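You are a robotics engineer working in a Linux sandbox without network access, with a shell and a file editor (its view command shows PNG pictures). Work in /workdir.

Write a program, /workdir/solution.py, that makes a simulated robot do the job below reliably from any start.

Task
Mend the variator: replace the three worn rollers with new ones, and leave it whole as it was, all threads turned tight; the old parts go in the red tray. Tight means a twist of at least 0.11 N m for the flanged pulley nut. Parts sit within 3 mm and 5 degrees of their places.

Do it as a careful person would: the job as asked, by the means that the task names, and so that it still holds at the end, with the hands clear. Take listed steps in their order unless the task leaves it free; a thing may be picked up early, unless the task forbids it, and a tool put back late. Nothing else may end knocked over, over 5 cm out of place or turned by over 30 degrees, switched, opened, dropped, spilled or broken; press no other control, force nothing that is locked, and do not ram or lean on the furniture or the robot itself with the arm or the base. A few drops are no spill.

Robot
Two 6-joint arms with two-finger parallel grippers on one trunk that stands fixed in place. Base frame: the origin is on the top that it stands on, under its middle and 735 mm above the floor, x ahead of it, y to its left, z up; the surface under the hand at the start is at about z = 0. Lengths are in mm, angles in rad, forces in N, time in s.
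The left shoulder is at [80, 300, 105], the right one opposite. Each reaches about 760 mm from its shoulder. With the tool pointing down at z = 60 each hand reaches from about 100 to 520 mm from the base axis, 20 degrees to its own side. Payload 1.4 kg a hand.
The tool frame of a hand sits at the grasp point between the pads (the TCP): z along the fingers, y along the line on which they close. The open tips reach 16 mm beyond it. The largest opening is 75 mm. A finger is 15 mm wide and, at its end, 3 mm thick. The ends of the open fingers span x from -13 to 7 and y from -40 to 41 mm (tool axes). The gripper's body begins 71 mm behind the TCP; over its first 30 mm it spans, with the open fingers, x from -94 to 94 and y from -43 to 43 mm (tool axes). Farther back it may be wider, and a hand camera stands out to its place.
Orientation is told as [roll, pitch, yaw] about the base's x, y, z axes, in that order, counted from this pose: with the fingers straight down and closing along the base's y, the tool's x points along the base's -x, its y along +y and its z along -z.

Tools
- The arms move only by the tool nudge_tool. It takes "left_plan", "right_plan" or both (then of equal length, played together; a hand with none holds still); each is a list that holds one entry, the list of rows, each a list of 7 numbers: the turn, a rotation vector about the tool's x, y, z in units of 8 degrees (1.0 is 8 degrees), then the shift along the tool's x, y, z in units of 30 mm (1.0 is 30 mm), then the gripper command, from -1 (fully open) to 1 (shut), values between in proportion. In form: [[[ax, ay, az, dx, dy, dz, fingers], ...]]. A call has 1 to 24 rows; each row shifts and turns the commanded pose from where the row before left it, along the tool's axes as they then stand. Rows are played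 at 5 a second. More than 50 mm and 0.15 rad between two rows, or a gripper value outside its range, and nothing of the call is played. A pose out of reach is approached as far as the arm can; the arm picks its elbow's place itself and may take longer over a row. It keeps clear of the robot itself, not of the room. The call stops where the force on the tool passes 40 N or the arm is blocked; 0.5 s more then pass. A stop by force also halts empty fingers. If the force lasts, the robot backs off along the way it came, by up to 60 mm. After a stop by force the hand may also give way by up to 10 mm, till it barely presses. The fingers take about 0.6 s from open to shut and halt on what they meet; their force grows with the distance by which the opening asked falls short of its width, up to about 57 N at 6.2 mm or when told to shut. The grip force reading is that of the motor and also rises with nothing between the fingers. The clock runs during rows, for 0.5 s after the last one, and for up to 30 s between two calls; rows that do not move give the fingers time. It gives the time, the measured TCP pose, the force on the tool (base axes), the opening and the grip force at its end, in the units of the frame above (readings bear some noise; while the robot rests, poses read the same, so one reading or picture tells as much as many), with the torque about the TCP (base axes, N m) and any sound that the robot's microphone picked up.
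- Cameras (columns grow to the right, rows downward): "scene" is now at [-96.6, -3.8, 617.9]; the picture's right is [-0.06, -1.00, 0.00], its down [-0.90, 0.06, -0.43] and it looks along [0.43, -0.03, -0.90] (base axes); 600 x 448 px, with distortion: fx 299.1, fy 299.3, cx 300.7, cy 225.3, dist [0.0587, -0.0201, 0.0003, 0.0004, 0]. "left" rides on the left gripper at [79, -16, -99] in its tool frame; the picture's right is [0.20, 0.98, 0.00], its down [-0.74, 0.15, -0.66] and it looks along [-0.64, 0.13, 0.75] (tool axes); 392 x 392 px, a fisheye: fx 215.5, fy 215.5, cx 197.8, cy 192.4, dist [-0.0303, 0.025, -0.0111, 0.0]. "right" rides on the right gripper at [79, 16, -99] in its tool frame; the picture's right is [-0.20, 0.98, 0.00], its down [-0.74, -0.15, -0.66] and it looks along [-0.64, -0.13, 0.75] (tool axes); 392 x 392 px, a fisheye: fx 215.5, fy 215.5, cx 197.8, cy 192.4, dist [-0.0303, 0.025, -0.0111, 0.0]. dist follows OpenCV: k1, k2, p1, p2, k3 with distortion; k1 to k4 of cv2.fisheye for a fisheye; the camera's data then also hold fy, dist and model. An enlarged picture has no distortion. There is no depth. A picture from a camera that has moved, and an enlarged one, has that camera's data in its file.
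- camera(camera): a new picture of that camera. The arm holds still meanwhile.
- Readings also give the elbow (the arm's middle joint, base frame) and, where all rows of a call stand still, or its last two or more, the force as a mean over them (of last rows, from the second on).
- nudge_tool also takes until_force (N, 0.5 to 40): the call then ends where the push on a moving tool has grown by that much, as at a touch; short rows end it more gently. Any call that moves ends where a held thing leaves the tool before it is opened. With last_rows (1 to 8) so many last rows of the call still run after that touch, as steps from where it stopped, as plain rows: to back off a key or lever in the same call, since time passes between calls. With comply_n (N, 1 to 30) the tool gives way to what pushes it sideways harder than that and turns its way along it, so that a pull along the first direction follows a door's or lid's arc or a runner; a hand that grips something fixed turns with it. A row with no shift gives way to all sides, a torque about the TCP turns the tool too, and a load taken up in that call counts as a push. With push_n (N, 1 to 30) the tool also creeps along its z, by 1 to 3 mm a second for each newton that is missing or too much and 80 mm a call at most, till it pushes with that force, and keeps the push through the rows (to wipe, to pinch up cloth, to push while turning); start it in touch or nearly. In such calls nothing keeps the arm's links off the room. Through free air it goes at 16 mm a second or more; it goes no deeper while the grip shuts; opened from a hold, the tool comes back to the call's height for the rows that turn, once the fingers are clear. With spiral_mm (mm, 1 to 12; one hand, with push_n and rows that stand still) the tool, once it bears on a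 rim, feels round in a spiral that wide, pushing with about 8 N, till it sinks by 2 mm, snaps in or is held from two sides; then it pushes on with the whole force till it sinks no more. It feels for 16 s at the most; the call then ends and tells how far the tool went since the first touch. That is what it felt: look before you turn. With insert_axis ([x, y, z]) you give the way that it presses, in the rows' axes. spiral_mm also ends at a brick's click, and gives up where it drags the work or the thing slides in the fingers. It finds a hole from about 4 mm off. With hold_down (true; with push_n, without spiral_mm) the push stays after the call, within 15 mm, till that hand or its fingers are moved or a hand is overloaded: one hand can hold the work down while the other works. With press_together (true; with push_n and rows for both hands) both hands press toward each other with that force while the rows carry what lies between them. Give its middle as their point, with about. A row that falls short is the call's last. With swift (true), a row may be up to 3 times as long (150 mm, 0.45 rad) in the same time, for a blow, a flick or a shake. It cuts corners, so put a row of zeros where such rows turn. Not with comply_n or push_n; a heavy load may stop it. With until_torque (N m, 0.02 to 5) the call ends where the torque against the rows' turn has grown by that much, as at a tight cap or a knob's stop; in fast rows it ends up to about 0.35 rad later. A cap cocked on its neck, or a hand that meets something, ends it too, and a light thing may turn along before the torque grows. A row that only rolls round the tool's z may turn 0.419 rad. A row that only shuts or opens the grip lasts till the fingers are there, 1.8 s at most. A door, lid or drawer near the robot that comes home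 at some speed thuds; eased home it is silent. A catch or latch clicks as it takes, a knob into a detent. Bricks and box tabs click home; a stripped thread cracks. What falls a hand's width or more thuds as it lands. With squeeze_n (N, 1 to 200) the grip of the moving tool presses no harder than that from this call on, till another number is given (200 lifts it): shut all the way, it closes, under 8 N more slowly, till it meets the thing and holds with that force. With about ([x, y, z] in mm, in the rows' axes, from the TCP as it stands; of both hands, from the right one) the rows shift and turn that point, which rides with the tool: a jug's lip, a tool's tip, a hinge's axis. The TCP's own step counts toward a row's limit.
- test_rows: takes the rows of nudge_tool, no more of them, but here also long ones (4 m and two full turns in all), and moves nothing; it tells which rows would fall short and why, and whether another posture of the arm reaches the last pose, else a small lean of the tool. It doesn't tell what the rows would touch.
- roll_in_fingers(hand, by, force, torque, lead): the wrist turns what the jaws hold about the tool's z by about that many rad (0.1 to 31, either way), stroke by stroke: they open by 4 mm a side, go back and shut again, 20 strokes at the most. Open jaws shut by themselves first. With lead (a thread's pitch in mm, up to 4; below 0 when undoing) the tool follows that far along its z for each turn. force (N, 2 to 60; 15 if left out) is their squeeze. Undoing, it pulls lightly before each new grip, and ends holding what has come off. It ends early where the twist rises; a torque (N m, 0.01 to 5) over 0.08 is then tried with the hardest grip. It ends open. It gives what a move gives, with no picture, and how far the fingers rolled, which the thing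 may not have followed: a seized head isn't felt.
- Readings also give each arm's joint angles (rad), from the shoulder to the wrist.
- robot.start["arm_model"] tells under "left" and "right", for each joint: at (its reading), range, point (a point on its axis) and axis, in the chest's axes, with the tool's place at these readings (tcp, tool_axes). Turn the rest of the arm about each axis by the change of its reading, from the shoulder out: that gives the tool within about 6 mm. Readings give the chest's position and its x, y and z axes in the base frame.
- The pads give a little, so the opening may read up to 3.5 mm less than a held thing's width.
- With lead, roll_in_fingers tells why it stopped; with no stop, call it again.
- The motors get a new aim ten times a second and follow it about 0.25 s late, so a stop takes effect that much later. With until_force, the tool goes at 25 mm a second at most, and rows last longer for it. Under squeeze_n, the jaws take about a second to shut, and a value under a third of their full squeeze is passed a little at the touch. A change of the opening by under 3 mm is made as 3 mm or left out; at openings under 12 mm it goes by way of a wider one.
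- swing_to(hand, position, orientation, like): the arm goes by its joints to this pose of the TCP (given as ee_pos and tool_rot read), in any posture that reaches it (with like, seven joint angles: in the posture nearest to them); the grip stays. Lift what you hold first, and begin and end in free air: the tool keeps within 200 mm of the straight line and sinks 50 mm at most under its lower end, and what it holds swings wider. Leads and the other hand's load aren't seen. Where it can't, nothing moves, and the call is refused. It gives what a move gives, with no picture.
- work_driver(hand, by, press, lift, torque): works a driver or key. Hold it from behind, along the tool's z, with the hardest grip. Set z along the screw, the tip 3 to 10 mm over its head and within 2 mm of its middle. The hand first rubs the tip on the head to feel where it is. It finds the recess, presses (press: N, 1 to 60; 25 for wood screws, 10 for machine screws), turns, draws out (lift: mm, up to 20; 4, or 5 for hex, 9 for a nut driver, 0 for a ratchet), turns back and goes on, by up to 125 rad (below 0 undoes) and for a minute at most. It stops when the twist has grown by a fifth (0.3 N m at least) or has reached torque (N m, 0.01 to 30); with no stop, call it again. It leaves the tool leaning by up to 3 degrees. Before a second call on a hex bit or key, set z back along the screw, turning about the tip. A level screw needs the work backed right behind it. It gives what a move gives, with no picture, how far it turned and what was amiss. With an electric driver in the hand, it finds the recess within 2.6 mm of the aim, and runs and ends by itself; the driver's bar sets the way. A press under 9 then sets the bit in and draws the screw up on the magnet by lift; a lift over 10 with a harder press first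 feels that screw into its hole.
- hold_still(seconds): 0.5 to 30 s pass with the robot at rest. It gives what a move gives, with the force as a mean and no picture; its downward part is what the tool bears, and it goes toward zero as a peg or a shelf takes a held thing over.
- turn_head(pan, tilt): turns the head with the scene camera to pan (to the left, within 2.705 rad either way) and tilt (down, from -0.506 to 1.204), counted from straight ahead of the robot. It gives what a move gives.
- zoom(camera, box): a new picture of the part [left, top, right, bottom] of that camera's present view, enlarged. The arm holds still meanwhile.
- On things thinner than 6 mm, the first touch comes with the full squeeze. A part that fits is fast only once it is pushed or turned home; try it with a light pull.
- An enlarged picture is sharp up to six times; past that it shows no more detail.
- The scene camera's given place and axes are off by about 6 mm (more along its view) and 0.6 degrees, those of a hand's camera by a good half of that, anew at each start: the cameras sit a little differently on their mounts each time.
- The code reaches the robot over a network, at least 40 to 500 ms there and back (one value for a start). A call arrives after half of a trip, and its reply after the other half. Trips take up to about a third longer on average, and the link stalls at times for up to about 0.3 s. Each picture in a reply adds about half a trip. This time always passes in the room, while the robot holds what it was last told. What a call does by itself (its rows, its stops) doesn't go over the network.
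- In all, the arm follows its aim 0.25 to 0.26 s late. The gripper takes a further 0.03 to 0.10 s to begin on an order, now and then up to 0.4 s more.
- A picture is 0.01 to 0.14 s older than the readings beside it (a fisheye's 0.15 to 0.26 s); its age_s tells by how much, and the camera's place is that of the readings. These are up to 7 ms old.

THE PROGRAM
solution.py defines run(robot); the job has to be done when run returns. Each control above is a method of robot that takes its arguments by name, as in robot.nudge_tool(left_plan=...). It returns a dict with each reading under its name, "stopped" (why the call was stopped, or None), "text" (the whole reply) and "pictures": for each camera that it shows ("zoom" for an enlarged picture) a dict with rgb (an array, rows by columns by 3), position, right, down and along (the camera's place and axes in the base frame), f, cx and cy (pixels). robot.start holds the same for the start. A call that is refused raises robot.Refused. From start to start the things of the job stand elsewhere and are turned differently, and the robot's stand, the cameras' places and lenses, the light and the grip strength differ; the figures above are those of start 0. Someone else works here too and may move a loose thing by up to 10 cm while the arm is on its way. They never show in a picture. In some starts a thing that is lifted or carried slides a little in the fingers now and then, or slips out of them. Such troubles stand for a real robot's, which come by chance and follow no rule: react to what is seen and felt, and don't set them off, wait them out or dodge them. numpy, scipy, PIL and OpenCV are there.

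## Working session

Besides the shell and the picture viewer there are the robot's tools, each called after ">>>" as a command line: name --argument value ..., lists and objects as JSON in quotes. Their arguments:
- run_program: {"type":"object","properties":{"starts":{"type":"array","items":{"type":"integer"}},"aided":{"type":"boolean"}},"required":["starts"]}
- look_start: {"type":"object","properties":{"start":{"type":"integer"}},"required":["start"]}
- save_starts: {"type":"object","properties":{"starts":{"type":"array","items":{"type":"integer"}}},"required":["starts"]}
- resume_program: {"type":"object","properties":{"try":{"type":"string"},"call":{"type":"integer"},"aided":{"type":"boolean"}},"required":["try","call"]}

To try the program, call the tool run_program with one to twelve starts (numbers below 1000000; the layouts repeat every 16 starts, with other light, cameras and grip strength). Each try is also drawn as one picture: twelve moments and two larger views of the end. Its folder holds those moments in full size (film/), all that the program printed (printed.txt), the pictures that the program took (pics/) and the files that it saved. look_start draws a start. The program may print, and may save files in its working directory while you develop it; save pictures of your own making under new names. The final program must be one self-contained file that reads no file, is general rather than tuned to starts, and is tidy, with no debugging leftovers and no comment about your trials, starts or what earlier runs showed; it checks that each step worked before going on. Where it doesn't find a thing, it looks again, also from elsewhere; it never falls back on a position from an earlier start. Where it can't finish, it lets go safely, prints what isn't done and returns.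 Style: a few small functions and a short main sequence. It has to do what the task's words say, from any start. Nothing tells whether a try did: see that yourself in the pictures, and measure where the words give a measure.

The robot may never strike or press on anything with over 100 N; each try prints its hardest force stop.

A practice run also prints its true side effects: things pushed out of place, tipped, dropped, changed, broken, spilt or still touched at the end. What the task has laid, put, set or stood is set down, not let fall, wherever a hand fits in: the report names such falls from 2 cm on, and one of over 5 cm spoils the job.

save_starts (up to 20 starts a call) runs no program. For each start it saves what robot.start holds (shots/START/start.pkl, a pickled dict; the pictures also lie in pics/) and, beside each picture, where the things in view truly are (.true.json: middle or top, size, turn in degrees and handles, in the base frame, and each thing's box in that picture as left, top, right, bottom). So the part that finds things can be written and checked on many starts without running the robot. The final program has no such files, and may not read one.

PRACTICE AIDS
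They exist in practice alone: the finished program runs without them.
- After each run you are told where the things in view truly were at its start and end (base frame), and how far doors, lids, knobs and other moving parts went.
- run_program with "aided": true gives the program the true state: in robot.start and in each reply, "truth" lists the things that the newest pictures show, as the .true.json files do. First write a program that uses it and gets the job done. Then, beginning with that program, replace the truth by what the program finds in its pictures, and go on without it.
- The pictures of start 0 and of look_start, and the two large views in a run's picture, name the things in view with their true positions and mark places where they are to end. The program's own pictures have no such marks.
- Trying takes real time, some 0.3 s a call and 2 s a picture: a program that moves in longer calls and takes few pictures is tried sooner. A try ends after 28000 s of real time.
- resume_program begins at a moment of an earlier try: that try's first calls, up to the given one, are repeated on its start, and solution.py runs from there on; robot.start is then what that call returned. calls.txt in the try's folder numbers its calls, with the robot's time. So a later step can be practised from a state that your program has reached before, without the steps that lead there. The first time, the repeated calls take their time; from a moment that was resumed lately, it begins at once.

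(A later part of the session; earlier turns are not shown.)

```bash
cd /workdir && sed -n 1,420p dev/core.py
```

```text
"""Mends a scooter variator: nut and ramp plate off, worn rollers out, new ones in, plate and nut back on.

Lengths are in mm and angles in rad; poses are 4 x 4 matrices. The arms' readings are some millimetres and degrees
off, so each hand keeps an estimate of its error, which it renews whenever its camera sees the variator.
"""
import itertools
from contextlib import suppress
from dataclasses import dataclass
from functools import cache

import cv2
import numpy as np
from scipy.ndimage import binary_fill_holes, map_coordinates
from scipy.spatial.transform import Rotation

UP = np.array([0., 0., 1.])
DOWN = np.diag([-1., 1., -1.])
TIP = 16.
RANDOM = np.random.default_rng(0)


class Mishap(Exception):
    """A try has failed; the step may look again and start anew."""


class Trouble(Exception):
    """A step has failed for good."""


# ---------------------------------------------------------------- poses

def turn(vector):
    return cv2.Rodrigues(np.asarray(vector, float))[0]


def pose(position=(0, 0, 0), rotation=np.eye(3)):
    T = np.eye(4)
    T[:3, :3], T[:3, 3] = rotation, position
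    return T


def upright(position, yaw=0.):
    return pose(position, turn(yaw * UP))


def hand_pose(point, yaw, pitch=0., lean=0., short=0.):
    """The tool's pose with the fingertips this short of a point; pitch is about the line on which they close."""
    return pose(point, turn(yaw * UP) @ turn([0, pitch, 0]) @ DOWN @ turn([lean, 0, 0])) @ pose([0, 0, -TIP - short])


def place(T, points):
    return np.asarray(points, float) @ T[:3, :3].T + T[:3, 3]


def moved(T, step):
    """T shifted by step[:3] and turned on the spot by step[3:], both in the base's axes."""
    step = np.r_[step, np.zeros(6 - len(step))]
    return pose(T[:3, 3] + step[:3], turn(step[3:]) @ T[:3, :3])


def step_to(A, B):
    return np.r_[B[:3, 3] - A[:3, 3], Rotation.from_matrix(B[:3, :3] @ A[:3, :3].T).as_rotvec()]


def stepped(poses, pace, swing):
    """The poses, with so many between them that no step is longer than pace or turns by more than swing."""
    way = [poses[0]]
    for A, B in itertools.pairwise(poses):
        whole = step_to(A, B)
        count = int(max(np.linalg.norm(whole[:3]) / pace, np.linalg.norm(whole[3:]) / swing)) + 1
        way += [moved(A, whole * (k + 1) / count) for k in range(count)]
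    return way


def carried(offset):
    """The matrix that takes a small step of a body at one point to its step at another point, offset from it."""
    M = np.eye(6)
    M[:3, 3:] = np.cross(np.eye(3), offset).T
    return M


def wrap(angle, period=2 * np.pi):
    return (angle + period / 2) % period - period / 2


def heading(vector):
    return np.arctan2(vector[1], vector[0])


def apart(a, b):
    """The distance between points as seen from above."""
    return np.linalg.norm(np.asarray(a)[..., :2] - np.asarray(b)[..., :2], axis=-1)


def flat(angle):
    return np.array([np.cos(angle), np.sin(angle), 0.])


def spread(*sigmas):
    return np.diag(np.square(sigmas))


def grid(*ranges):
    return np.array(list(itertools.product(*ranges)), float)


# ---------------------------------------------------------------- shapes
# A shape is a list of convex parts, each covering those before it: (corners, colour, sign). The sign tells whether
# the part shows more (1) or less (-1) of the colour than what lies around it, or either (0); a part without a colour
# only covers. A shape may also be a function that gives such a list for the place from which it is seen.

def drum(radius, *heights, at=(0, 0), sides=48):
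    angles = np.arange(sides) * 2 * np.pi / sides
    return np.array([[at[0] + radius * np.cos(a), at[1] + radius * np.sin(a), z] for z in heights for a in angles])


# A finger's cross-sections in the tool's frame: z, least x, most x, thickness.
FINGER = np.array([(16, -5.1, 4.5, 3), (15.5, -5.5, 6.3, 3), (-9, -25.3, 7.5, 6.5), (-29, -44, 9, 15),
                   (-41, -62, 10, 20), (-52, -98, 11, 25), (-68, -98, 11, 26)])


def fingers(opening):
    """The corners of the two fingers' convex pieces in the tool's frame, beginning with their ends."""
    pieces = [np.array([(x, opening / 2 + y, z) for z, *xs, thick in FINGER[a:b] for x in xs for y in (0.15, thick)])
              for a, b in ((0, 3), (2, 5), (4, 7))]
    return [piece * [1, side, 1] for piece in pieces for side in (-1, 1)]


@cache
def hand_points(opening, above=0):
    """Points all over the fingers from this far above their tips, the gripper's body and its camera."""
    cuts = [[np.interp(-z, -FINGER[:, 0], column) for column in FINGER.T] for z in np.arange(TIP - above, -68, -3)]
    finger = np.vstack([grid(np.linspace(low, high, int(high - low) // 5 + 2), np.linspace(0, thick, 3), [z])
                        for z, low, high, thick in cuts]) + [0, opening / 2, 0]
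    body = grid(np.linspace(-94, 15, 12), np.linspace(-43, 43, 9), (-68, -100))
    camera = grid(np.linspace(64, 100, 6), np.linspace(-32, 32, 9), (-86, -118))
    return np.vstack([finger, finger * [1, -1, 1], body, camera])


def around(count, parts):
    """The parts, repeated evenly round the z axis."""
    return [(place(upright((0, 0, 0), k * 2 * np.pi / count), corners), colour, sign)
            for corners, colour, sign in parts for k in range(count)]


def roller_shape(eye):
    """A new roller about its middle, with its axis along z."""
    body = np.vstack([drum(9.97, -6.6, 6.6, sides=32), drum(9.2, -7.4, 7.4, sides=32)])
    return [(body, 'green', 1)] + [(drum(6.9, np.sign(eye[2]) * 7.5, sides=24), 'green', -1)] * int(abs(eye[2]) > 25)


def worn_shape(eye):
    body, *core = roller_shape(eye)
    rings = [(corners * [size, size, 1], 'warm', sign) for corners, _, _ in core for size, sign in ((1, 1), (0.58, -1))]
    return [(body[0] * [0.96, 0.96, 1], 'warm', 0), *rings]


def nut_shape(eye):
    """The nut, standing on its flange."""
    flange, hexagon = (drum(13.6, 0.3, 1.7), 'brass', 1), (drum(10.97, 2, 14, sides=6), 'light', 0)
    if eye[2] < 0:
        return [hexagon, flange, (drum(6.2, 0), 'light', 0)]
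    return [flange, hexagon, (drum(10.97, 14, sides=6), 'light', 0), (drum(6.2, 14), 'light', 0)]


def plate_shape(eye):
    """The ramp plate, lying on its rim, with its three slots and the guides beside them."""
    rim, bore = (drum(47.6, 0.3, 2.4), 'steel', 1), (drum(7.9, 23.3 if eye[2] > 0 else 10), 'light', 0)
    if eye[2] < 0:
        return [rim, bore, *around(3, [(grid((39, 47.5), (-6, 6), [1]), 'light', 0)])]
    guide = np.vstack([grid((39, 47.7), [3], (0, 6.2)), grid((39, 47.7), [6], [6.2]), [(39, 6, 5), (47.7, 6, 2.4)]])
    return [rim, (drum(14, 12, 24), None, 0), bore, *around(3, [(grid((39, 49), (-3.1, 3.1), [4]), 'steel', -1)]),
            *around(3, [(guide * [1, side, 1], 'light', 0) for side in (-1, 1)])]


CHANNEL_R, CHANNEL_Z, PLATE_Z, NUT_Z, SHAFT_Z, PITCH = 29.5, 70., 77., 101., 114., 1.25
THREAD_Z = 109.  # the nut's foot where its thread takes
NUT_GRIP, HUB_GRIP = 6.5, 14.5  # the fingertips' height above the foot of the nut and of the plate
SPARE = 14.  # by how much the fingers open wider than a part
TIGHT = 0.3  # N m as read: the 0.11 that is asked, with room for the wrist's friction
LYING = pose(rotation=turn([np.pi / 2, 0, 0]))
VARIATOR = [(grid((-70, 70), (-70, 70), (0, 8)), 'blue', 1),
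            *[(drum(5.3, 10, 12.4, at=at, sides=12), 'blue', -1) for at in grid((-59, 59), (-59, 59))],
            (drum(57.5, 32), None, 0), (drum(57.5, 57.3), 'light', 1), (drum(50.85, 73.25), 'light', 1),
            (drum(47.7, 79.4), None, 0), (drum(14, 90, 115), None, 0)]
SHAFT = [(drum(11, 70, 88), None, 0), (drum(7, 88, SHAFT_Z), None, 0)]
WALLS = [(place(upright((0, 0, 0), np.pi / 6), grid((20, 45), (8.7 * side, 10.9 * side), [69.5])), 'light', 0)
         for side in (-1, 1)]
RIBS = [*around(6, WALLS), *SHAFT]
POSTS = [*around(3, [(grid((40, 48), (-1.75, 1.75), (74, 87)), 'light', 0)]), *SHAFT]


@dataclass(eq=False)
class Part:
    """A thing that is carried. Its own z axis is the one that it is round about."""
    name: str
    shape: object
    hull: np.ndarray  # points that enclose it
    radius: float
    width: float  # what the fingers read when they hold it for the work
    tilts: tuple  # how its axis may lean when it lies loose, beginning with the way that it should
    period: float  # the turn about its axis after which it looks the same; 0 if it is round
    tint: tuple  # the least and the most blue and green that it shows, beyond the table's
    aside: tuple  # about where it is laid down for a while, on the left hand's side

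    def matches(self, tones):
        return ((tones[..., :2] > self.tint[0]) & (tones[..., :2] < self.tint[1])).all(-1)


NEW = Part('new roller', roller_shape, drum(10, -7.5, 7.5), radius=12, width=14.4,
           tilts=(np.pi / 2, 0, 0.5, 1.05), period=0, tint=((-9, 0.28), (9, 9)), aside=(140, 120))
WORN = Part('worn roller', worn_shape, NEW.hull, radius=12, width=14.4,
            tilts=NEW.tilts, period=0, tint=((-0.4, -0.12), (0.4, 0.2)), aside=(140, 120))
NUT = Part('nut', nut_shape, np.vstack([drum(13.6, 0, 2), drum(11, 14)]), radius=14, width=18.3,
           tilts=(0, 0.45, 1.85, 2.7, np.pi), period=np.pi / 3, tint=((-9, 0.09), (-0.03, 0.42)), aside=(240, 300))
PLATE = Part('ramp plate', plate_shape, np.vstack([drum(47.6, 0, 6), drum(14, 24)]), radius=48, width=27.6,
             tilts=(0, 0.25, 0.6, 1.0), period=2 * np.pi / 3, tint=((0.38, -0.03), (0.8, 0.1)), aside=(120, 135))


def squared(held):
    """A part's pose in the hand, once the pads have centred it and turned it square to them."""
    across = np.sign(held[1, 2]) * UP if abs(held[1, 2]) > 0.7 else flat(heading(held[1, :3]))
    return pose(held[:3, 3] * [1, 0, 1], turn(np.cross(held[:3, :3] @ across, [0, 1, 0])) @ held[:3, :3])


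def turns_of(part, T):
    """The part's pose T, turned in small steps about its own axis."""
    return [T @ upright((0, 0, 0), angle) for angle in np.arange(-0.5, 0.5, 0.1 if part is NUT else 0.04) * part.period]


# ---------------------------------------------------------------- pictures

def signed(sign, values):
    return sign * values if sign else np.abs(values)


class View:
    """An enlarged picture, the pose of its camera, and the parts that hide things in it."""

    def __init__(self, picture, camera, covers=()):
        self.camera, self.covers = camera, list(covers)
        self.f, self.middle = picture['f'], np.array([picture['cx'], picture['cy']])
        r, g, b = cv2.GaussianBlur(picture['rgb'].astype(np.float32), (0, 0), 0.7).transpose(2, 0, 1)
        self.colours = dict(light=(r + g + b) / 3, blue=b - r, green=g - (r + b) / 2, warm=r,
                            steel=-1.5 * abs(b - r) - g / 2, brass=390 * (g - b) / (r + g + b + 60))
        self.size = np.array(r.shape[::-1])

    def project(self, points):
        seen = (points - self.camera[:3, 3]) @ self.camera[:3, :3]
        return self.f * seen[..., :2] / np.maximum(seen[..., 2:], 1) + self.middle

    def point_at(self, pixel, height):
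        ray = self.camera[:3, :3] @ np.r_[(np.asarray(pixel) - self.middle) / self.f, 1]
        return self.camera[:3, 3] + ray * (height - self.camera[2, 3]) / min(ray[2], -0.01)

    def sample(self, colour, pixels):
        return map_coordinates(self.colours[colour], [pixels[..., 1], pixels[..., 0]], order=1, mode='nearest')

    def share(self, colour, points):
        pixels = self.project(points)
        return self.sample(colour, pixels) / (self.sample('light', pixels) + 8)

    def tones(self, points):
        """The shares of blue and green and the logarithm of the light on a grid of points."""
        blue, green = self.share('blue', points), self.share('green', points)
        light = np.log(self.sample('light', self.project(points)) + 8)
        return cv2.GaussianBlur(np.dstack([blue, green, light]), (0, 0), 0.8)

    def shows(self, points, covers=()):
        """Which of the points are in the picture and not behind a cover."""
        hidden = np.zeros(self.size[::-1], np.uint8)
        for cover in [*self.covers, *covers]:
            cv2.fillConvexPoly(hidden, self.hull(cover)[1].round().astype(np.int32), 1)
        pixels, ahead = self.project(points), (points - self.camera[:3, 3]) @ self.camera[:3, 2] > 1
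        return ahead & self.holds(pixels) & (map_coordinates(hidden, [pixels[..., 1], pixels[..., 0]], order=0) == 0)

    def holds(self, pixels, margin=3):
        return ((pixels >= margin) & (pixels < self.size - 1 - margin)).all(-1)

    def hull(self, corners):
        pixels = self.project(corners).clip(-2e4, 2e4)
        order = cv2.convexHull(pixels.astype(np.float32), returnPoints=False)[:, 0]
        return corners[order], pixels[order]

    def outline(self, shape, T, spacing=5):
        """The shape's visible edges: for each part its points, their outward pixel normals, colour and sign."""
        hidden, edges = np.zeros(self.size[::-1], np.uint8), []
        shape = shape(place(np.linalg.inv(T), self.camera[:3, 3])) if callable(shape) else shape
        parts = [(place(T, corners), colour, sign) for corners, colour, sign in shape]
        for corners, colour, sign in reversed(parts + [(cover, None, 0) for cover in self.covers]):
            ends, pixels = self.hull(corners)
            if colour:
                sides = np.roll(pixels, -1, 0) - pixels
                run = np.r_[0, np.cumsum(np.linalg.norm(sides, axis=1))]
                at = np.interp(np.arange(0.5, run[-1], max(spacing, run[-1] / 400)), run, np.arange(len(run)))
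                k = at.astype(int)
                points = ends[k] + (at - k)[:, None] * (np.roll(ends, -1, 0) - ends)[k]
                normals = sides[k][:, ::-1] * [1, -1] / np.diff(run)[k, None]
                u = self.project(points)
                free = self.holds(u)
                free[free] = hidden[tuple(u[free].round().astype(int).T[::-1])] == 0
                edges.append((points[free], normals[free], colour, sign))
            cv2.fillConvexPoly(hidden, pixels.round().astype(np.int32), 1)
            cv2.polylines(hidden, [pixels.round().astype(np.int32)], True, 1, 4)
        return edges

    def contrast(self, colour, pixels, normals, gap):
        inner, outer = pixels - gap * normals, pixels + gap * normals
        level = (self.sample('light', inner) + self.sample('light', outer)) / 2 + 15
        return (self.sample(colour, inner) - self.sample(colour, outer)) / level

    def scores(self, shape, T, steps=np.zeros((1, 6)), gap=2.):
        """How well the shape's edges show, from -1 to 1, with T moved by each of the small steps."""
        marks = []
        for points, normals, colour, sign in self.outline(shape, T, 3 + gap):
            shifted = points + steps[:, None, :3] + np.cross(steps[:, None, 3:], points - T[:3, 3])
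            marks.append(np.tanh(3 * signed(sign, self.contrast(colour, self.project(shifted), normals, gap))))
        marks = np.concatenate(marks, 1)
        return marks.sum(1) / max(marks.shape[1], 10)

    def find(self, shape, guesses, doubt, tries=4):
        """Seeks the shape around the guesses, as far as their covariance allows. Gives what fit gives."""
        steps = RANDOM.multivariate_normal(np.zeros(6), 2 * doubt, 300 + 2000 // len(guesses))
        steps[0] = 0
        middle = guesses[0][:3, 3]
        gap = np.clip(0.3 * self.project(middle + steps[:, :3]).std(0).max(), 2, 14)
        marks = np.array([self.scores(shape, T, steps, gap) for T in guesses])
        reaches = [reach for reach in (18, 12, 8, 5) if reach < 2 * gap] + [3, 3, 2, 2]
        fits = [self.fit(shape, guesses[k], doubt, moved(guesses[k], steps[j]), reaches)
                for k, j in zip(*np.unravel_index(np.argsort(-marks, None)[:tries], marks.shape))]
        return max(fits, key=lambda fit: fit[2])

    def match(self, shape, T, reach):
        """Seeks each edge point of the shape within reach pixels: points, normals, pixels found, how many sought."""
        offsets = np.arange(-reach - 0.5, reach + 0.6, 0.5)
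        found, sought = [], 0
        for points, normals, colour, sign in self.outline(shape, T):
            line = self.project(points)[:, None] + offsets[:, None] * normals[:, None]
            rise = signed(sign, self.sample(colour, line - 0.5 * normals[:, None])
                          - self.sample(colour, line + 0.5 * normals[:, None]))
            k = np.argmax(rise * np.exp(-0.5 * (offsets / reach) ** 2), 1).clip(1, len(offsets) - 2)
            i = np.arange(len(k))
            before, peak, after = rise[i, k - 1], rise[i, k], rise[i, k + 1]
            fine = 0.25 * np.clip((before - after) / np.minimum(before - 2 * peak + after, -1e-6), -2, 2)
            pixels = line[i, k] + fine[:, None] * normals
            good = signed(sign, self.contrast(colour, pixels, normals, 1.5)) > 0.07
            good &= peak >= 0.9 * np.maximum(before, after)
            found.append((points[good], normals[good], pixels[good]))
            sought += len(points)
        return *map(np.concatenate, zip(*found)), sought

    def fit(self, shape, guess, doubt, start=None, reaches=(8, 5, 3, 2, 2)):
        """Lays the shape onto its edges, given a guess with its covariance: pose, covariance, share of edges met."""
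        T, prior = guess if start is None else start, np.linalg.inv(doubt)
        tiny = np.array([0.05] * 3 + [5e-4] * 3)
        for reach in reaches:
            points, normals, pixels, sought = self.match(shape, T, reach)
            own = place(np.linalg.inv(T), points)

            def misses(T):
                return ((self.project(place(T, own)) - pixels) * normals).sum(1)

            for _ in range(4):
                miss = misses(T)
                slope = np.array([misses(moved(T, step)) - miss for step in np.diag(tiny)]).T / tiny
                weight = 1 / (1 + (miss / max(0.4, reach / 5)) ** 2) / max(0.7, reach / 3) ** 2
                firmness = slope.T * weight @ slope + prior
                T = moved(T, np.linalg.solve(firmness, prior @ step_to(T, guess) - slope.T * weight @ miss))
        return T, np.linalg.inv(firmness), np.sum(np.abs(misses(T)) < 0.8 + self.f / 2000) / max(sought, 20)


def lens_pose(picture):
    axes = np.array([picture['right'], picture['down'], picture['along']], float).T
    return pose(picture['position'], Rotation.from_matrix(axes).as_matrix())


def enlarge(robot, name, camera, points):
    """An enlarged picture of the part of a camera's view that holds the points."""
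    lens = robot.start['pictures'][name]
    seen = place(np.linalg.inv(camera), points)
    off = np.linalg.norm(seen[:, :2], axis=1, keepdims=True) + 1e-9
    angle = np.arctan2(off, seen[:, 2:])
    radius = angle if lens.get('model') == 'fisheye' else np.tan(np.minimum(angle, 1.3))
    size = np.array(lens['rgb'].shape[1::-1])
    pixels = (lens['f'] * radius * seen[:, :2] / off + [lens['cx'], lens['cy']]).clip(0, size)
    extent = size * np.clip(max(np.ptp(pixels, axis=0) / size), 1 / 6, 1)
    corner = ((pixels.min(0) + pixels.max(0) - extent) / 2).clip(0, size - extent)
    return robot.zoom(camera=name, box=[int(v) for v in (*corner, *(corner + extent))])['pictures']['zoom']


# ---------------------------------------------------------------- hands

class Hand:
    """One arm with its gripper and camera. All poses given to it and by it are true ones, as far as it knows."""

    JOINTS = [0, 1, 3, 4, 5, 6]
    PLAY = np.radians([0.2, 0.15, 0.2, 0.3, 0.3, 0.3])
    STICKING = np.radians([0.08, 0.48, 0.32, 0.2, 0.15, 0.14])  # how far a joint's aim must lead for it to move
    JUMPS = np.radians([0, 1, 0, 0, 0.5, 0])  # a joint that starts with a jump is not used for less than this
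    ELBOW_Y = -365.  # beyond this an elbow would come near the wall at the bench's right end

    def __init__(self, robot, side):
        self.robot, self.side, self.reply = robot, side, robot.start
        model, chest = robot.start['arm_model'][side], np.array(robot.start['chest position'])
        self.axes, self.pivots, self.rest, self.limits = (np.array(model[key])[self.JOINTS]
                                                          for key in ('axis', 'point', 'at', 'range'))
        self.pivots += chest
        self.home, self.goal, self.lead = self.reading, self.reading, np.zeros(6)
        self.mount = np.linalg.inv(self.reading) @ lens_pose(robot.start['pictures'][side])
        self.grip, self.wide, self.load = -1., 75., 0.  # the fingers' command, their last opening, the width gripped
        self.part = self.held = self.source = None  # what it carries, its pose in the hand, and where the hand took it
        # The error's terms: joint offsets, sag, play, the tool's own offset, and that of the whole bench.
        self.error = np.zeros(30)
        self.doubt = spread(*np.radians([1, 1, 1, 1.5, 2.5, 3.5]), *np.radians([0, 1, 5, 10, 5, 0]) / 1000, *self.PLAY,
                            1, 1, 1, *[0.007] * 3, 4, 4, 2, 0.005, 0.005, 0.012)

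    def tell(self, name):
        return np.array(self.reply[f'{self.side}_{name}'], float)

    @property
```

```bash
cd /workdir && sed -n 420,890p dev/core.py
```

```text
    @property
    def reading(self):
        return pose(self.tell('ee_pos'), Rotation.from_euler('xyz', self.tell('tool_rot')).as_matrix() @ DOWN)

    @property
    def joints(self):
        return self.tell('joint angles')[self.JOINTS]

    @property
    def opening(self):
        return float(self.tell('gripper_width'))

    @property
    def pose(self):
        return moved(self.reading, self.error_terms(self.joints) @ self.error)

    @property
    def miss(self):
        """The step from where the fingertips are to where they were last sent."""
        return step_to(self.pose @ pose(TIP * UP), self.goal @ pose(TIP * UP))

    def bearing(self, point):
        return heading(point - self.pivots[0])

    def chain(self, joints):
        """The tool's pose at these joint angles, its step for a turn of each joint, and the elbow's place."""
        T, axes, pivots = np.eye(4), [], []
        for axis, pivot, angle in zip(self.axes, self.pivots, joints - self.rest):
            axes.append(T[:3, :3] @ axis)
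            pivots.append(place(T, pivot))
            R = turn(axis * angle)
            T = T @ pose(pivot - R @ pivot, R)
        T = T @ self.home
        return T, np.c_[np.cross(axes, T[:3, 3] - np.array(pivots)), axes].T, pivots[2]

    def error_terms(self, joints):
        T, J, _ = self.chain(joints)
        lever = (carried(T[:3, :3] @ [-44, 0, -90]) @ J)[2]
        return np.hstack([J, J * lever, J, np.kron(np.eye(2), T[:3, :3]), carried(T[:3, 3] - [250, 0, 0])])

    def solve(self, T, joints=None):
        """The joint readings that bring the tool to T, and how far they stay from their limits (-1: there are none)."""
        if joints is None:
            bearing = self.bearing(T[:3, 3] - 44 * T[:3, 0] - 150 * T[:3, 2])
            roll = wrap(heading(T[:3, 1]) - np.pi / 2 - bearing)
            joints = np.array([bearing * self.axes[0, 2], 0.3, 1.5, 1.3, np.pi / 2, roll * self.axes[5, 2]])
        for _ in range(25):
            at, J, elbow = self.chain(joints)
            miss = step_to(moved(at, self.error_terms(joints) @ self.error), T)
            change = np.linalg.lstsq(J, miss, rcond=None)[0]
            joints = joints + change / max(1, np.abs(change).max() / 0.4)
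            if np.abs(change).max() < 2e-4:
                slacks = [*(joints - self.limits[:, 0]), *(self.limits[:, 1] - joints), (elbow[1] - self.ELBOW_Y) / 260]
                return joints, max(min(slacks), -0.9)
        return joints, -1.

    def trace(self, poses):
        """The joint readings along these poses, and the least slack after the first."""
        way = [self.solve(poses[0], self.joints)]
        for T in poses[1:]:
            way.append(self.solve(T, way[-1][0]))
        return np.array([joints for joints, _ in way]), min(slack for _, slack in way[1:])

    def reaches(self, *poses, slack=0.03):
        return all(self.solve(T)[1] > slack for T in poses)

    def leaned(self, T):
        """T, with the fingers leaning away from the shoulder if the wrist cannot bend far enough for it."""
        for _ in range(40):
            joints, slack = self.solve(T)
            if joints[3] < self.limits[3, 1] - 0.02 and slack > -1:
                break
            T = moved(T, np.r_[0, 0, 0, -0.02 * flat(self.bearing(T[:3, 3]) + np.pi / 2)])
        return T

    def call(self, name, **arguments):
        before = self.joints
        self.reply = getattr(self.robot, name)(**arguments)
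        change = np.linalg.norm(self.joints - before)
        keep = np.ones(30)
        keep[12:18] = np.exp(-change / 0.6)
        self.error *= keep
        self.doubt *= np.outer(keep, keep)
        self.doubt[12:18, 12:18] += spread(*self.PLAY) * (1 - keep[12] ** 2 + min(0.1, change * 20))
        self.lead *= not self.reply['stopped']
        if self.load and (self.opening < self.load / 2 - 2 or 'left the tool' in str(self.reply['stopped'])):
            name, self.load, self.part = self.part.name if self.part else 'part', 0., None
            raise Mishap(f'the {name} slipped out of the {self.side} hand')
        return self.reply['stopped']

    @staticmethod
    def rows(aims, grip):
        steps = [step_to(np.eye(4), np.linalg.inv(A) @ B) for A, B in itertools.pairwise(aims)]
        return [[*map(float, np.r_[step[3:] / np.radians(8), step[:3] / 30, grip])] for step in steps]

    def play(self, aims, **options):
        """Plays the steps between these aims and a row of rest. Tells why it was stopped, if it was."""
        rows = self.rows(stepped([*aims, aims[-1]], 48, 0.148), self.grip)
        for first in range(0, len(rows), 24):
            if stopped := self.call('nudge_tool', **{f'{self.side}_plan': [rows[first:first + 24]]}, **options):
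                return stopped
            if 'would meet' in self.reply['text']:
                self.call('nudge_tool', **{f'{self.side}_plan': [self.rows([pose(), pose(-25 * UP)], self.grip)]})
                raise Mishap(f'the {self.side} arm came too near the robot itself')
        return None

    def spare(self, way):
        """The way in joint angles, with the jumpy joints left still if they would barely move."""
        still = np.ptp(way, axis=0) < self.JUMPS
        T, J, _ = self.chain(way[-1])
        J = np.diag([1, 1, 1, 30, 30, 30]) @ carried(TIP * T[:3, 2]) @ J
        dropped = (way - way[0]) * still
        return way - dropped + dropped @ (np.linalg.pinv(J * ~still) @ J).T

    def follow(self, poses, pace=30., swing=0.138, **options):
        """Moves by as much as lies between these poses, one after the other, by pace mm and swing rad a row at most."""
        way, slack = self.trace(stepped(poses, pace, swing))
        if slack == -1:
            raise Mishap(f'a way is out of reach of the {self.side} arm')
        self.goal, aims = poses[-1], [self.chain(way[0] + self.lead)[0]]
        for before, after in itertools.pairwise(self.spare(way)):
            self.lead = np.clip(self.lead + 5 * (after - before), -self.STICKING, self.STICKING)
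            aims.append(self.chain(after + self.lead)[0])
        stopped = self.play(aims, **options)
        if stopped and not options:
            raise Mishap(f'the {self.side} arm was stopped ({stopped})')
        return stopped

    def check_arrival(self, within):
        if np.linalg.norm(self.miss[:3]) > within:
            raise Mishap(f'the {self.side} hand did not get where it should')

    def lift(self, height, pace=8.):
        pressed = moved(self.pose, np.clip(self.miss[2], -5, 0) * UP)
        self.follow([pressed, self.leaned(moved(self.pose, height * UP))], pace)

    def ease(self, start, T, *heights):
        """Creeps down the last bit to T, which the sticking joints follow best."""
        self.follow([start] + [moved(T, height * UP) for height in (*heights, 3, 2, 1.5, 1, 0.5, 0)], 8)

    def go(self, T, within=5.):
        """Comes down to T; till the fingertips are that near, it rises a little and comes again."""
        self.ease(self.pose, T)
        for _ in range(3):
            if np.linalg.norm(self.miss * [1, 1, 0.35, 8, 8, 25]) > within and self.miss[2] > -7:
                self.ease(moved(self.pose, 0.25 * self.miss), T, 8, 8)
        self.check_arrival(7)

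    def lower(self, T):
        """Goes slowly down to T, pressing a little if need be. Tells whether it got there."""
        for _ in range(3):
            self.follow([self.pose, T], 1.5)
            if self.miss[2] > -1.5:
                break
        return self.miss[2] > -3

    def aloft(self, T):
        """T at the travelling height, well away from the mast and from the arm's own foot."""
        hanging = place(self.held, self.part.hull)[:, 2].max() if self.part else 0
        at = np.r_[T[:2, 3], max(T[2, 3], 155, SHAFT_Z + hanging)]
        for centre, radius in ((np.zeros(3), 150), (self.pivots[0], 195)) * 3:
            at[0] = max(at[0], 95)
            at += max(0, radius - apart(at, centre)) * flat(heading(at - centre))
        return self.leaned(pose(at, T[:3, :3]))

    def route(self, start, end):
        """The poses on the way up from start, across and down to end."""
        ends = [self.aloft(T) for T in (start, end)]
        first, last = (self.solve(T)[0] for T in ends)
        count = int(max(np.abs(last - first).max() / 0.26, apart(ends[0][:3, 3], ends[1][:3, 3]) / 64)) + 1
        across = []
        for share in np.linspace(0, 1, count + 1)[1:-1]:
            joints = first + share * (last - first)
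            turned = moved(self.chain(joints)[0], self.error_terms(joints) @ self.error)
            across.append(self.aloft(pose(ends[0][:3, 3] * (1 - share) + ends[1][:3, 3] * share, turned[:3, :3])))
        up, down = (self.leaned(moved(T, max(0, 95 - T[2, 3]) * UP)) for T in (start, end))
        return [start, up, ends[0], *across, ends[1], down, self.leaned(end)]

    def travel(self, T):
        self.follow(self.route(self.pose, T), 33)
        self.check_arrival(25)

    def allows(self, T, opening):
        """Whether the arm can travel to T and move a little there, opened so wide, without meeting the robot itself."""
        if not self.reaches(T, moved(T, 18 * UP)):
            return False
        near = [moved(T, 6 * flat(angle) + up * UP) for up in (16, -3) for angle in np.arange(4) * np.pi / 2]
        way, slack = self.trace(self.route(self.pose, T) + near)
        rows = self.rows([self.chain(joints)[0] for joints in (way[0], *way[1:][-24:])], 1 - 2 * opening / 75)
        return slack > -0.03 and 'every row is in reach' in self.robot.test_rows(**{f'{self.side}_plan': [rows]})

    def open_to(self, width):
        self.part, self.load, self.wide, self.grip = None, 0., width, 1 - 2 * width / 75
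        self.play([pose()])

    def take(self, width):
        """Shuts the fingers on a thing of this width."""
        self.grip = 1.
        self.play([pose()], squeeze_n=40)
        if abs(self.opening - width) > 2.2:
            raise Mishap(f'the {self.side} fingers shut to {self.opening} mm, not {width}')
        self.load = self.opening

    def look(self, points, covered=True):
        """An enlarged view of these points, in which the fingers and, if covered, the part in them hide things."""
        T, covers = self.pose, fingers(self.opening)
        if covered and self.part:
            covers.append(place(self.held, 1.04 * self.part.hull))
        picture = enlarge(self.robot, self.side, T @ self.mount, points)
        return View(picture, T @ self.mount, [place(T, cover) for cover in covers])

    def spot(self, part, guesses, doubt):
        """The part's pose near the guesses from a new picture, or None."""
        margin = part.radius + 2 + 2.5 * np.sqrt(doubt.diagonal()[:3].max())
        region = np.vstack([drum(margin, 0, sides=8), drum(12, -10, 16, sides=4)])
        T, _, met = self.look(guesses[0][:3, 3] + region, False).find(part.shape, guesses, doubt)
        return T if met > 0.45 else None

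    def locate(self, part, guesses, doubt):
        T = self.spot(part, guesses, doubt)
        if T is None:
            raise Mishap(f'the {self.side} camera does not show the {part.name} where it should be')
        return T

    def carry(self, part, T, source):
        """Notes that it now carries the part, which was at T when the hand was at source."""
        self.part, self.held, self.source = part, squared(np.linalg.inv(source) @ T), source

    def measure_held(self):
        """Looks how the carried part sits in the fingers, where it may have slid."""
        T = self.pose
        axes = np.kron(np.eye(2), T[:3, :3])
        seen = self.spot(self.part, [T @ self.held], axes @ spread(2, 0.6, 2, 0.012, 0.03, 0.03) @ axes.T)
        if seen is not None:
            self.held = np.linalg.inv(T) @ seen

    def find_fingers(self):
        """Learns where the camera sits from where it shows the open fingertips."""
        parts = fingers(self.opening)
        shape = [(part, 'warm', -1) for part in parts[:2]] + [(part, None, 0) for part in parts[2:]]
        view = View(enlarge(self.robot, self.side, self.mount, grid((25, -20), (-55, 55), [TIP])), self.mount)
        T, _, met = view.find(shape, [pose()], spread(3.5, 3.5, 3.5, 1e-4, 1e-4, 1e-4))
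        if met > 0.6:
            self.mount = np.linalg.inv(T) @ self.mount
        return met > 0.6

    def sight(self, variator):
        """Looks at the variator, whose pose is known, and learns the arm's error from it. Gives the view, or None."""
        view = self.look(place(variator, np.vstack([drum(82, 0, sides=8), drum(58, 95, sides=8)])))
        slope = -carried(variator[:3, 3] - self.pose[:3, 3]) @ self.error_terms(self.joints)
        doubt = slope @ self.doubt @ slope.T + spread(*[0.05] * 3, *[3e-4] * 3)
        seen, left, met = view.find(VARIATOR, [variator], doubt)
        if met < 0.4:
            return None
        gain = self.doubt @ slope.T @ np.linalg.inv(doubt)
        self.doubt = self.doubt - gain @ (doubt - left) @ gain.T
        back = variator @ np.linalg.inv(seen)
        true = back @ self.pose
        for _ in range(2):
            self.error = self.error - gain @ carried(variator[:3, 3] - true[:3, 3]) @ step_to(self.pose, true)
        view.camera, view.covers = back @ view.camera, [place(back, cover) for cover in view.covers]
        return view


# ---------------------------------------------------------------- the bench as the head sees it

CELL = 2.
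TABLE = np.dstack(np.meshgrid(np.arange(0, 560, CELL), np.arange(-420, 420, CELL), [0], indexing='ij'))


def head_view(robot, camera, points):
    return View(enlarge(robot, 'scene', camera, points), camera)


def find_variator(robot):
    """The variator's pose and the true pose of the head's camera, or None."""
    camera = lens_pose(robot.camera(camera='scene')['pictures']['scene'])
    view = head_view(robot, camera, grid((40, 520), (-330, 330), [0]))
    steps = grid(np.arange(-140, 190, 5), np.arange(-260, 260, 5), *[[0]] * 4)
    turns = [upright([250, 0, 0], yaw) for yaw in np.radians(np.arange(-45, 45, 6))]
    marks = np.array([view.scores(VARIATOR, T, steps, 4) for T in turns])
    k, j = np.unravel_index(marks.argmax(), marks.shape)
    rough = moved(turns[k], steps[j])
    view = head_view(robot, camera, place(rough, drum(115, 0, 90, sides=8)))
    seen, _, met = view.find(VARIATOR, [rough], spread(6, 6, 4, 0.008, 0.008, 0.06))
    if met < 0.5:
        return None
    # The variator stands upright on the table, so what is seen of its height and tilt is the camera's error.
    off = carried(camera[:3, 3] - seen[:3, 3])
    doubt = np.linalg.inv(off) @ spread(3.5, 3.5, 4.5, 0.006, 0.006, 0.006) @ np.linalg.inv(off).T
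    tilt = step_to(upright([*seen[:2, 3], 0], heading(seen[:3, 0])), seen)[2:5]
    true = moved(seen, -doubt[:, 2:5] @ np.linalg.solve(doubt[2:5, 2:5], tilt))
    variator = upright([*true[:2, 3], 0], heading(true[:3, 0]))
    return variator, variator @ np.linalg.inv(seen) @ camera


def look_round(robot):
    """What find_variator gives, with the head turned elsewhere if need be."""
    if seen := find_variator(robot):
        return seen
    for pan, tilt in ((0, 1.05), (0.3, 1.1), (-0.3, 1.1)):
        robot.turn_head(pan=pan, tilt=tilt)
        if seen := find_variator(robot):
            return seen
    raise Trouble('the variator was not found')


def depth_in(mask):
    """For each cell of the table, how far it lies inside the mask."""
    return CELL * cv2.distanceTransform(np.pad(mask, 1).astype(np.uint8), cv2.DIST_L2, 5)[1:-1, 1:-1]


def peaks(mask, least, gap):
    """Up to five points of the table that lie deepest inside the mask, at least so deep and so far apart."""
    depth = depth_in(mask)
    depth, points = cv2.GaussianBlur(depth, (0, 0), 1.5) * (depth >= least), []
    while depth.max() > 0 and len(points) < 5:
        points.append(TABLE[np.unravel_index(depth.argmax(), depth.shape)])
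        depth *= apart(TABLE, points[-1]) > gap
    return points


def red_at(view, points):
    return view.shows(points) & (view.share('green', points) < -0.19)


def tray_spots(view):
    """Points in the tray, well away from its walls, with room for a roller, the roomiest first."""
    foot, free, rim = (red_at(view, TABLE + height * UP) for height in (0, 14, 28))
    spots = peaks(free & (depth_in(binary_fill_holes(foot) & binary_fill_holes(rim)) > 14), 11, 14)
    if not spots:
        raise Mishap('the tray was not seen')
    return spots


class Bench:
    """The two hands and what is known of the things before them."""

    def __init__(self, robot):
        self.robot, self.hands = robot, [Hand(robot, side) for side in ('left', 'right')]
        self.variator, self.eye = look_round(robot)
        self.axis = self.variator[:3, 3]
        self.main = min(self.hands, key=lambda hand: apart(hand.pivots[0], self.axis))
        self.ready, self.takers = set(), [self.main]  # the hands that know their errors, and those fit for the step
        self.posts, self.turn = 0., 0.  # how the sheave's posts are turned, and how the plate was
        self.undisturbed, self.seated = set(range(6)), []  # channels whose rollers are in place, and those rollers
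        self.laid, self.tried = {}, []  # where parts were laid down, and the grips that were tried on them
        self.plated, self.binned, self.tight = True, 0, False  # plate on, worn rollers in the tray, nut tight
        self.bare, self.heights = np.zeros(TABLE.shape[:2], bool), np.full(TABLE.shape[:2], 55.)
        self.open = apart(TABLE, (200, 0)) < 190
        self.first_tones = self.survey().tones(TABLE + 12 * UP)
        self.open = self.bare

    def close_view(self):
        return head_view(self.robot, self.eye, self.axis + drum(62, 55, 105, sides=8))

    def survey(self, view=None):
        """Maps where the table is bare and how high things may stand, as far as the view, or the head, shows it."""
        self.overview = view = view or head_view(self.robot, self.eye, grid((30, 480), (-380, 380), [0]))
        shown, tones = view.shows(TABLE), cv2.GaussianBlur(view.tones(TABLE), (0, 0), 1.2)
        if (shown & self.open).sum() > 300:
            self.wood = np.median(tones[shown & self.open], 0)
            blue, green, light = (tones - self.wood).transpose(2, 0, 1)
            bare = (abs(blue) < 0.2) & (abs(green) < 0.037) & (abs(light) < 0.7)
            low = ((abs(blue) < 0.2) & (green > -0.11)) | ((green > 0.06) & (blue < 4 * green))  # wood, rollers
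            tray = depth_in(depth_in(green < -0.2) < 20) < 28
            heights = np.select([bare, tray & (green < -0.037), low], [0, 30, 18],
                                np.maximum(55, 1.5 * depth_in(~low)))
            self.bare, self.heights = np.where(shown, bare, self.bare), np.where(shown, heights, self.heights)
            self.level(place(self.variator, np.vstack([drum(100, 0), drum(55, 100)])))
            for T in self.seated:
                self.heights[apart(TABLE, T[:3, 3]) < 10] = CHANNEL_Z + 10
        return view

    def level(self, hull):
        """Takes a thing off the map of heights."""
        self.heights[self.overview.shows(TABLE) & ~self.overview.shows(TABLE, [hull])] = 0

    def spots(self, part, view, region=True):
        """Where the view shows the part's colour in about its size, other than in its place."""
        points, hidden = TABLE + 12 * UP, [place(T, 1.2 * NEW.hull) for T in self.seated if part is not PLATE]
        tones = view.tones(points) - self.wood
        mask = part.matches(tones)
        if part is PLATE:
            mask &= view.shows(points, [self.axis + drum(58, 30, 75)]) | (tones[..., 2] < 0.1)
        if part is WORN:
            hidden += [place(T, 1.15 * other.hull) for other, T in self.laid.items() if other is not WORN]
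            darkness = cv2.morphologyEx(tones[..., 2], cv2.MORPH_BLACKHAT, np.ones((17, 17)))
            mask &= darkness > np.where(tones[..., 0] > 0.11, 0.2, 0.35)
        mask = cv2.morphologyEx(mask.astype(np.uint8), cv2.MORPH_CLOSE, np.ones((5, 5))) > 0
        mask &= view.shows(points, hidden) & (apart(points, (0, 0)) < 560) & (region | (part is NEW))
        spots = peaks(mask, max(3.9, 0.35 * part.radius), 1.4 * part.radius)
        return sorted((self.first_met(view, at + 12 * UP) for at in spots), key=lambda at: -at[2])

    def first_met(self, view, at):
        """Where a thing lies that the view shows at this point above the table: there, or on the variator before it."""
        ray = np.array([view.point_at(view.project(at), height) for height in np.arange(124, 11, -2)])
        met = np.flatnonzero((self.clearance(ray) < 0) & (apart(ray, self.axis) < 60))
        return ray[max(0, met[0] - 4)] if met.size else at

    def changes(self, view):
        """Where the head's view shows the variator's top or differs from its first one."""
        differs = (np.abs(view.tones(TABLE + 12 * UP) - self.first_tones) > (0.1, 0.05, 0.3)).any(-1)
        return differs | (view.shows(TABLE + 12 * UP) & ~view.shows(TABLE + 12 * UP, [self.axis + drum(48, 70, 85)]))

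    def clearance(self, points):
        """How far each point stays from the variator, the mast and the arms' feet."""
        drums = [(57.5, 57.5), (51, 69), (11, 88), (7, SHAFT_Z)] + [(47.6, 80), (32, 85), (14, NUT_Z)] * self.plated
        solids = [(self.axis, radius, top) for radius, top in drums]
        solids += [(self.axis + out * flat(self.posts + k * PLATE.period), 1.8, 89)
                   for k in range(3) for out in (41, 44, 47)]
        solids += [((0, 0), 51, 15), ((0, 0), 28, 700)] + [(hand.pivots[0], 40, 140) for hand in self.hands]
        base = (np.abs(place(np.linalg.inv(self.variator), points)) - [70, 70, 8]).max(1)
        rim = np.maximum(abs(apart(points, self.axis) - 49) - 2, points[:, 2] - 73.3)
        gaps = [np.maximum(apart(points, at) - radius, points[:, 2] - top) for at, radius, top in solids]
        return np.min([base, rim, *gaps], 0)

    def crowding(self, points):
        """How deep these points may lie within other things, or within the room that the arms keep round their feet."""
        i, j = ((points - TABLE[0, 0])[:, :2] / CELL).round().astype(int).clip(0, np.array(self.bare.shape) - 1).T
        depths = (self.heights[i, j] > 0) * (self.heights[i, j] + 5 - points[:, 2]).clip(0)
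        feet = [max(0, 75 - apart(points, hand.pivots[0]).min()) for hand in self.hands]
        return np.sort(depths)[-8:].mean() + sum(feet)

    def roomy(self, points):
        return not self.crowding(points) and self.clearance(points).min() > 15

    def free_spots(self, radius, near):
        """Points of the table with bare room for a thing of this radius, the roomiest and nearest first."""
        points, room = TABLE[::6, ::6].reshape(-1, 3), depth_in(self.bare)[::6, ::6].ravel()
        cost = 0.15 * apart(points, near) - np.minimum(room, radius + 30)
        usable = (room > radius + 6) & (apart(points, (0, 0)) > 125) & (points[:, 0] > 50) & (points[:, 0] < 400)
        for hand in self.hands:
            usable &= apart(points, hand.pivots[0]) > 170
        return points[usable][np.argsort(cost[usable])]

    def times_tried(self, G):
        return sum(np.linalg.norm(step_to(old, G) / [25, 25, 25, 0.3, 0.3, 0.3]) < 1 for old in self.tried)

    def channel(self, k):
        """The frame of a roller's place, with x outward along its channel."""
        return upright(self.axis, self.posts + np.radians(30 + 60 * k)) @ pose([CHANNEL_R, 0, CHANNEL_Z])

    def rest(self, *hands):
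        for hand in hands:
            if apart(hand.pose[:3, 3], hand.home[:3, 3]) > 30:
                hand.travel(hand.home)

    def use(self, hand):
        """Gives the bench to this hand. The first time, it learns its errors from three views of the variator."""
        self.rest(*set(self.hands) - {hand})
        if hand not in self.ready:
            found = False
            for angle in (0, 1.2, -1.2):
                hand.travel(hand_pose(self.axis + 142 * UP, hand.bearing(self.axis) + angle))
                found = found or hand.find_fingers()
                if found:
                    self.sight(hand)
            if not found:
                raise Mishap(f'the {hand.side} camera does not show the fingers')
            self.ready.add(hand)
        return hand

    def sight(self, hand):
        view = hand.sight(self.variator) or hand.sight(self.variator)
        if not view:
            raise Mishap(f'the {hand.side} camera does not show the variator')
        return view
```

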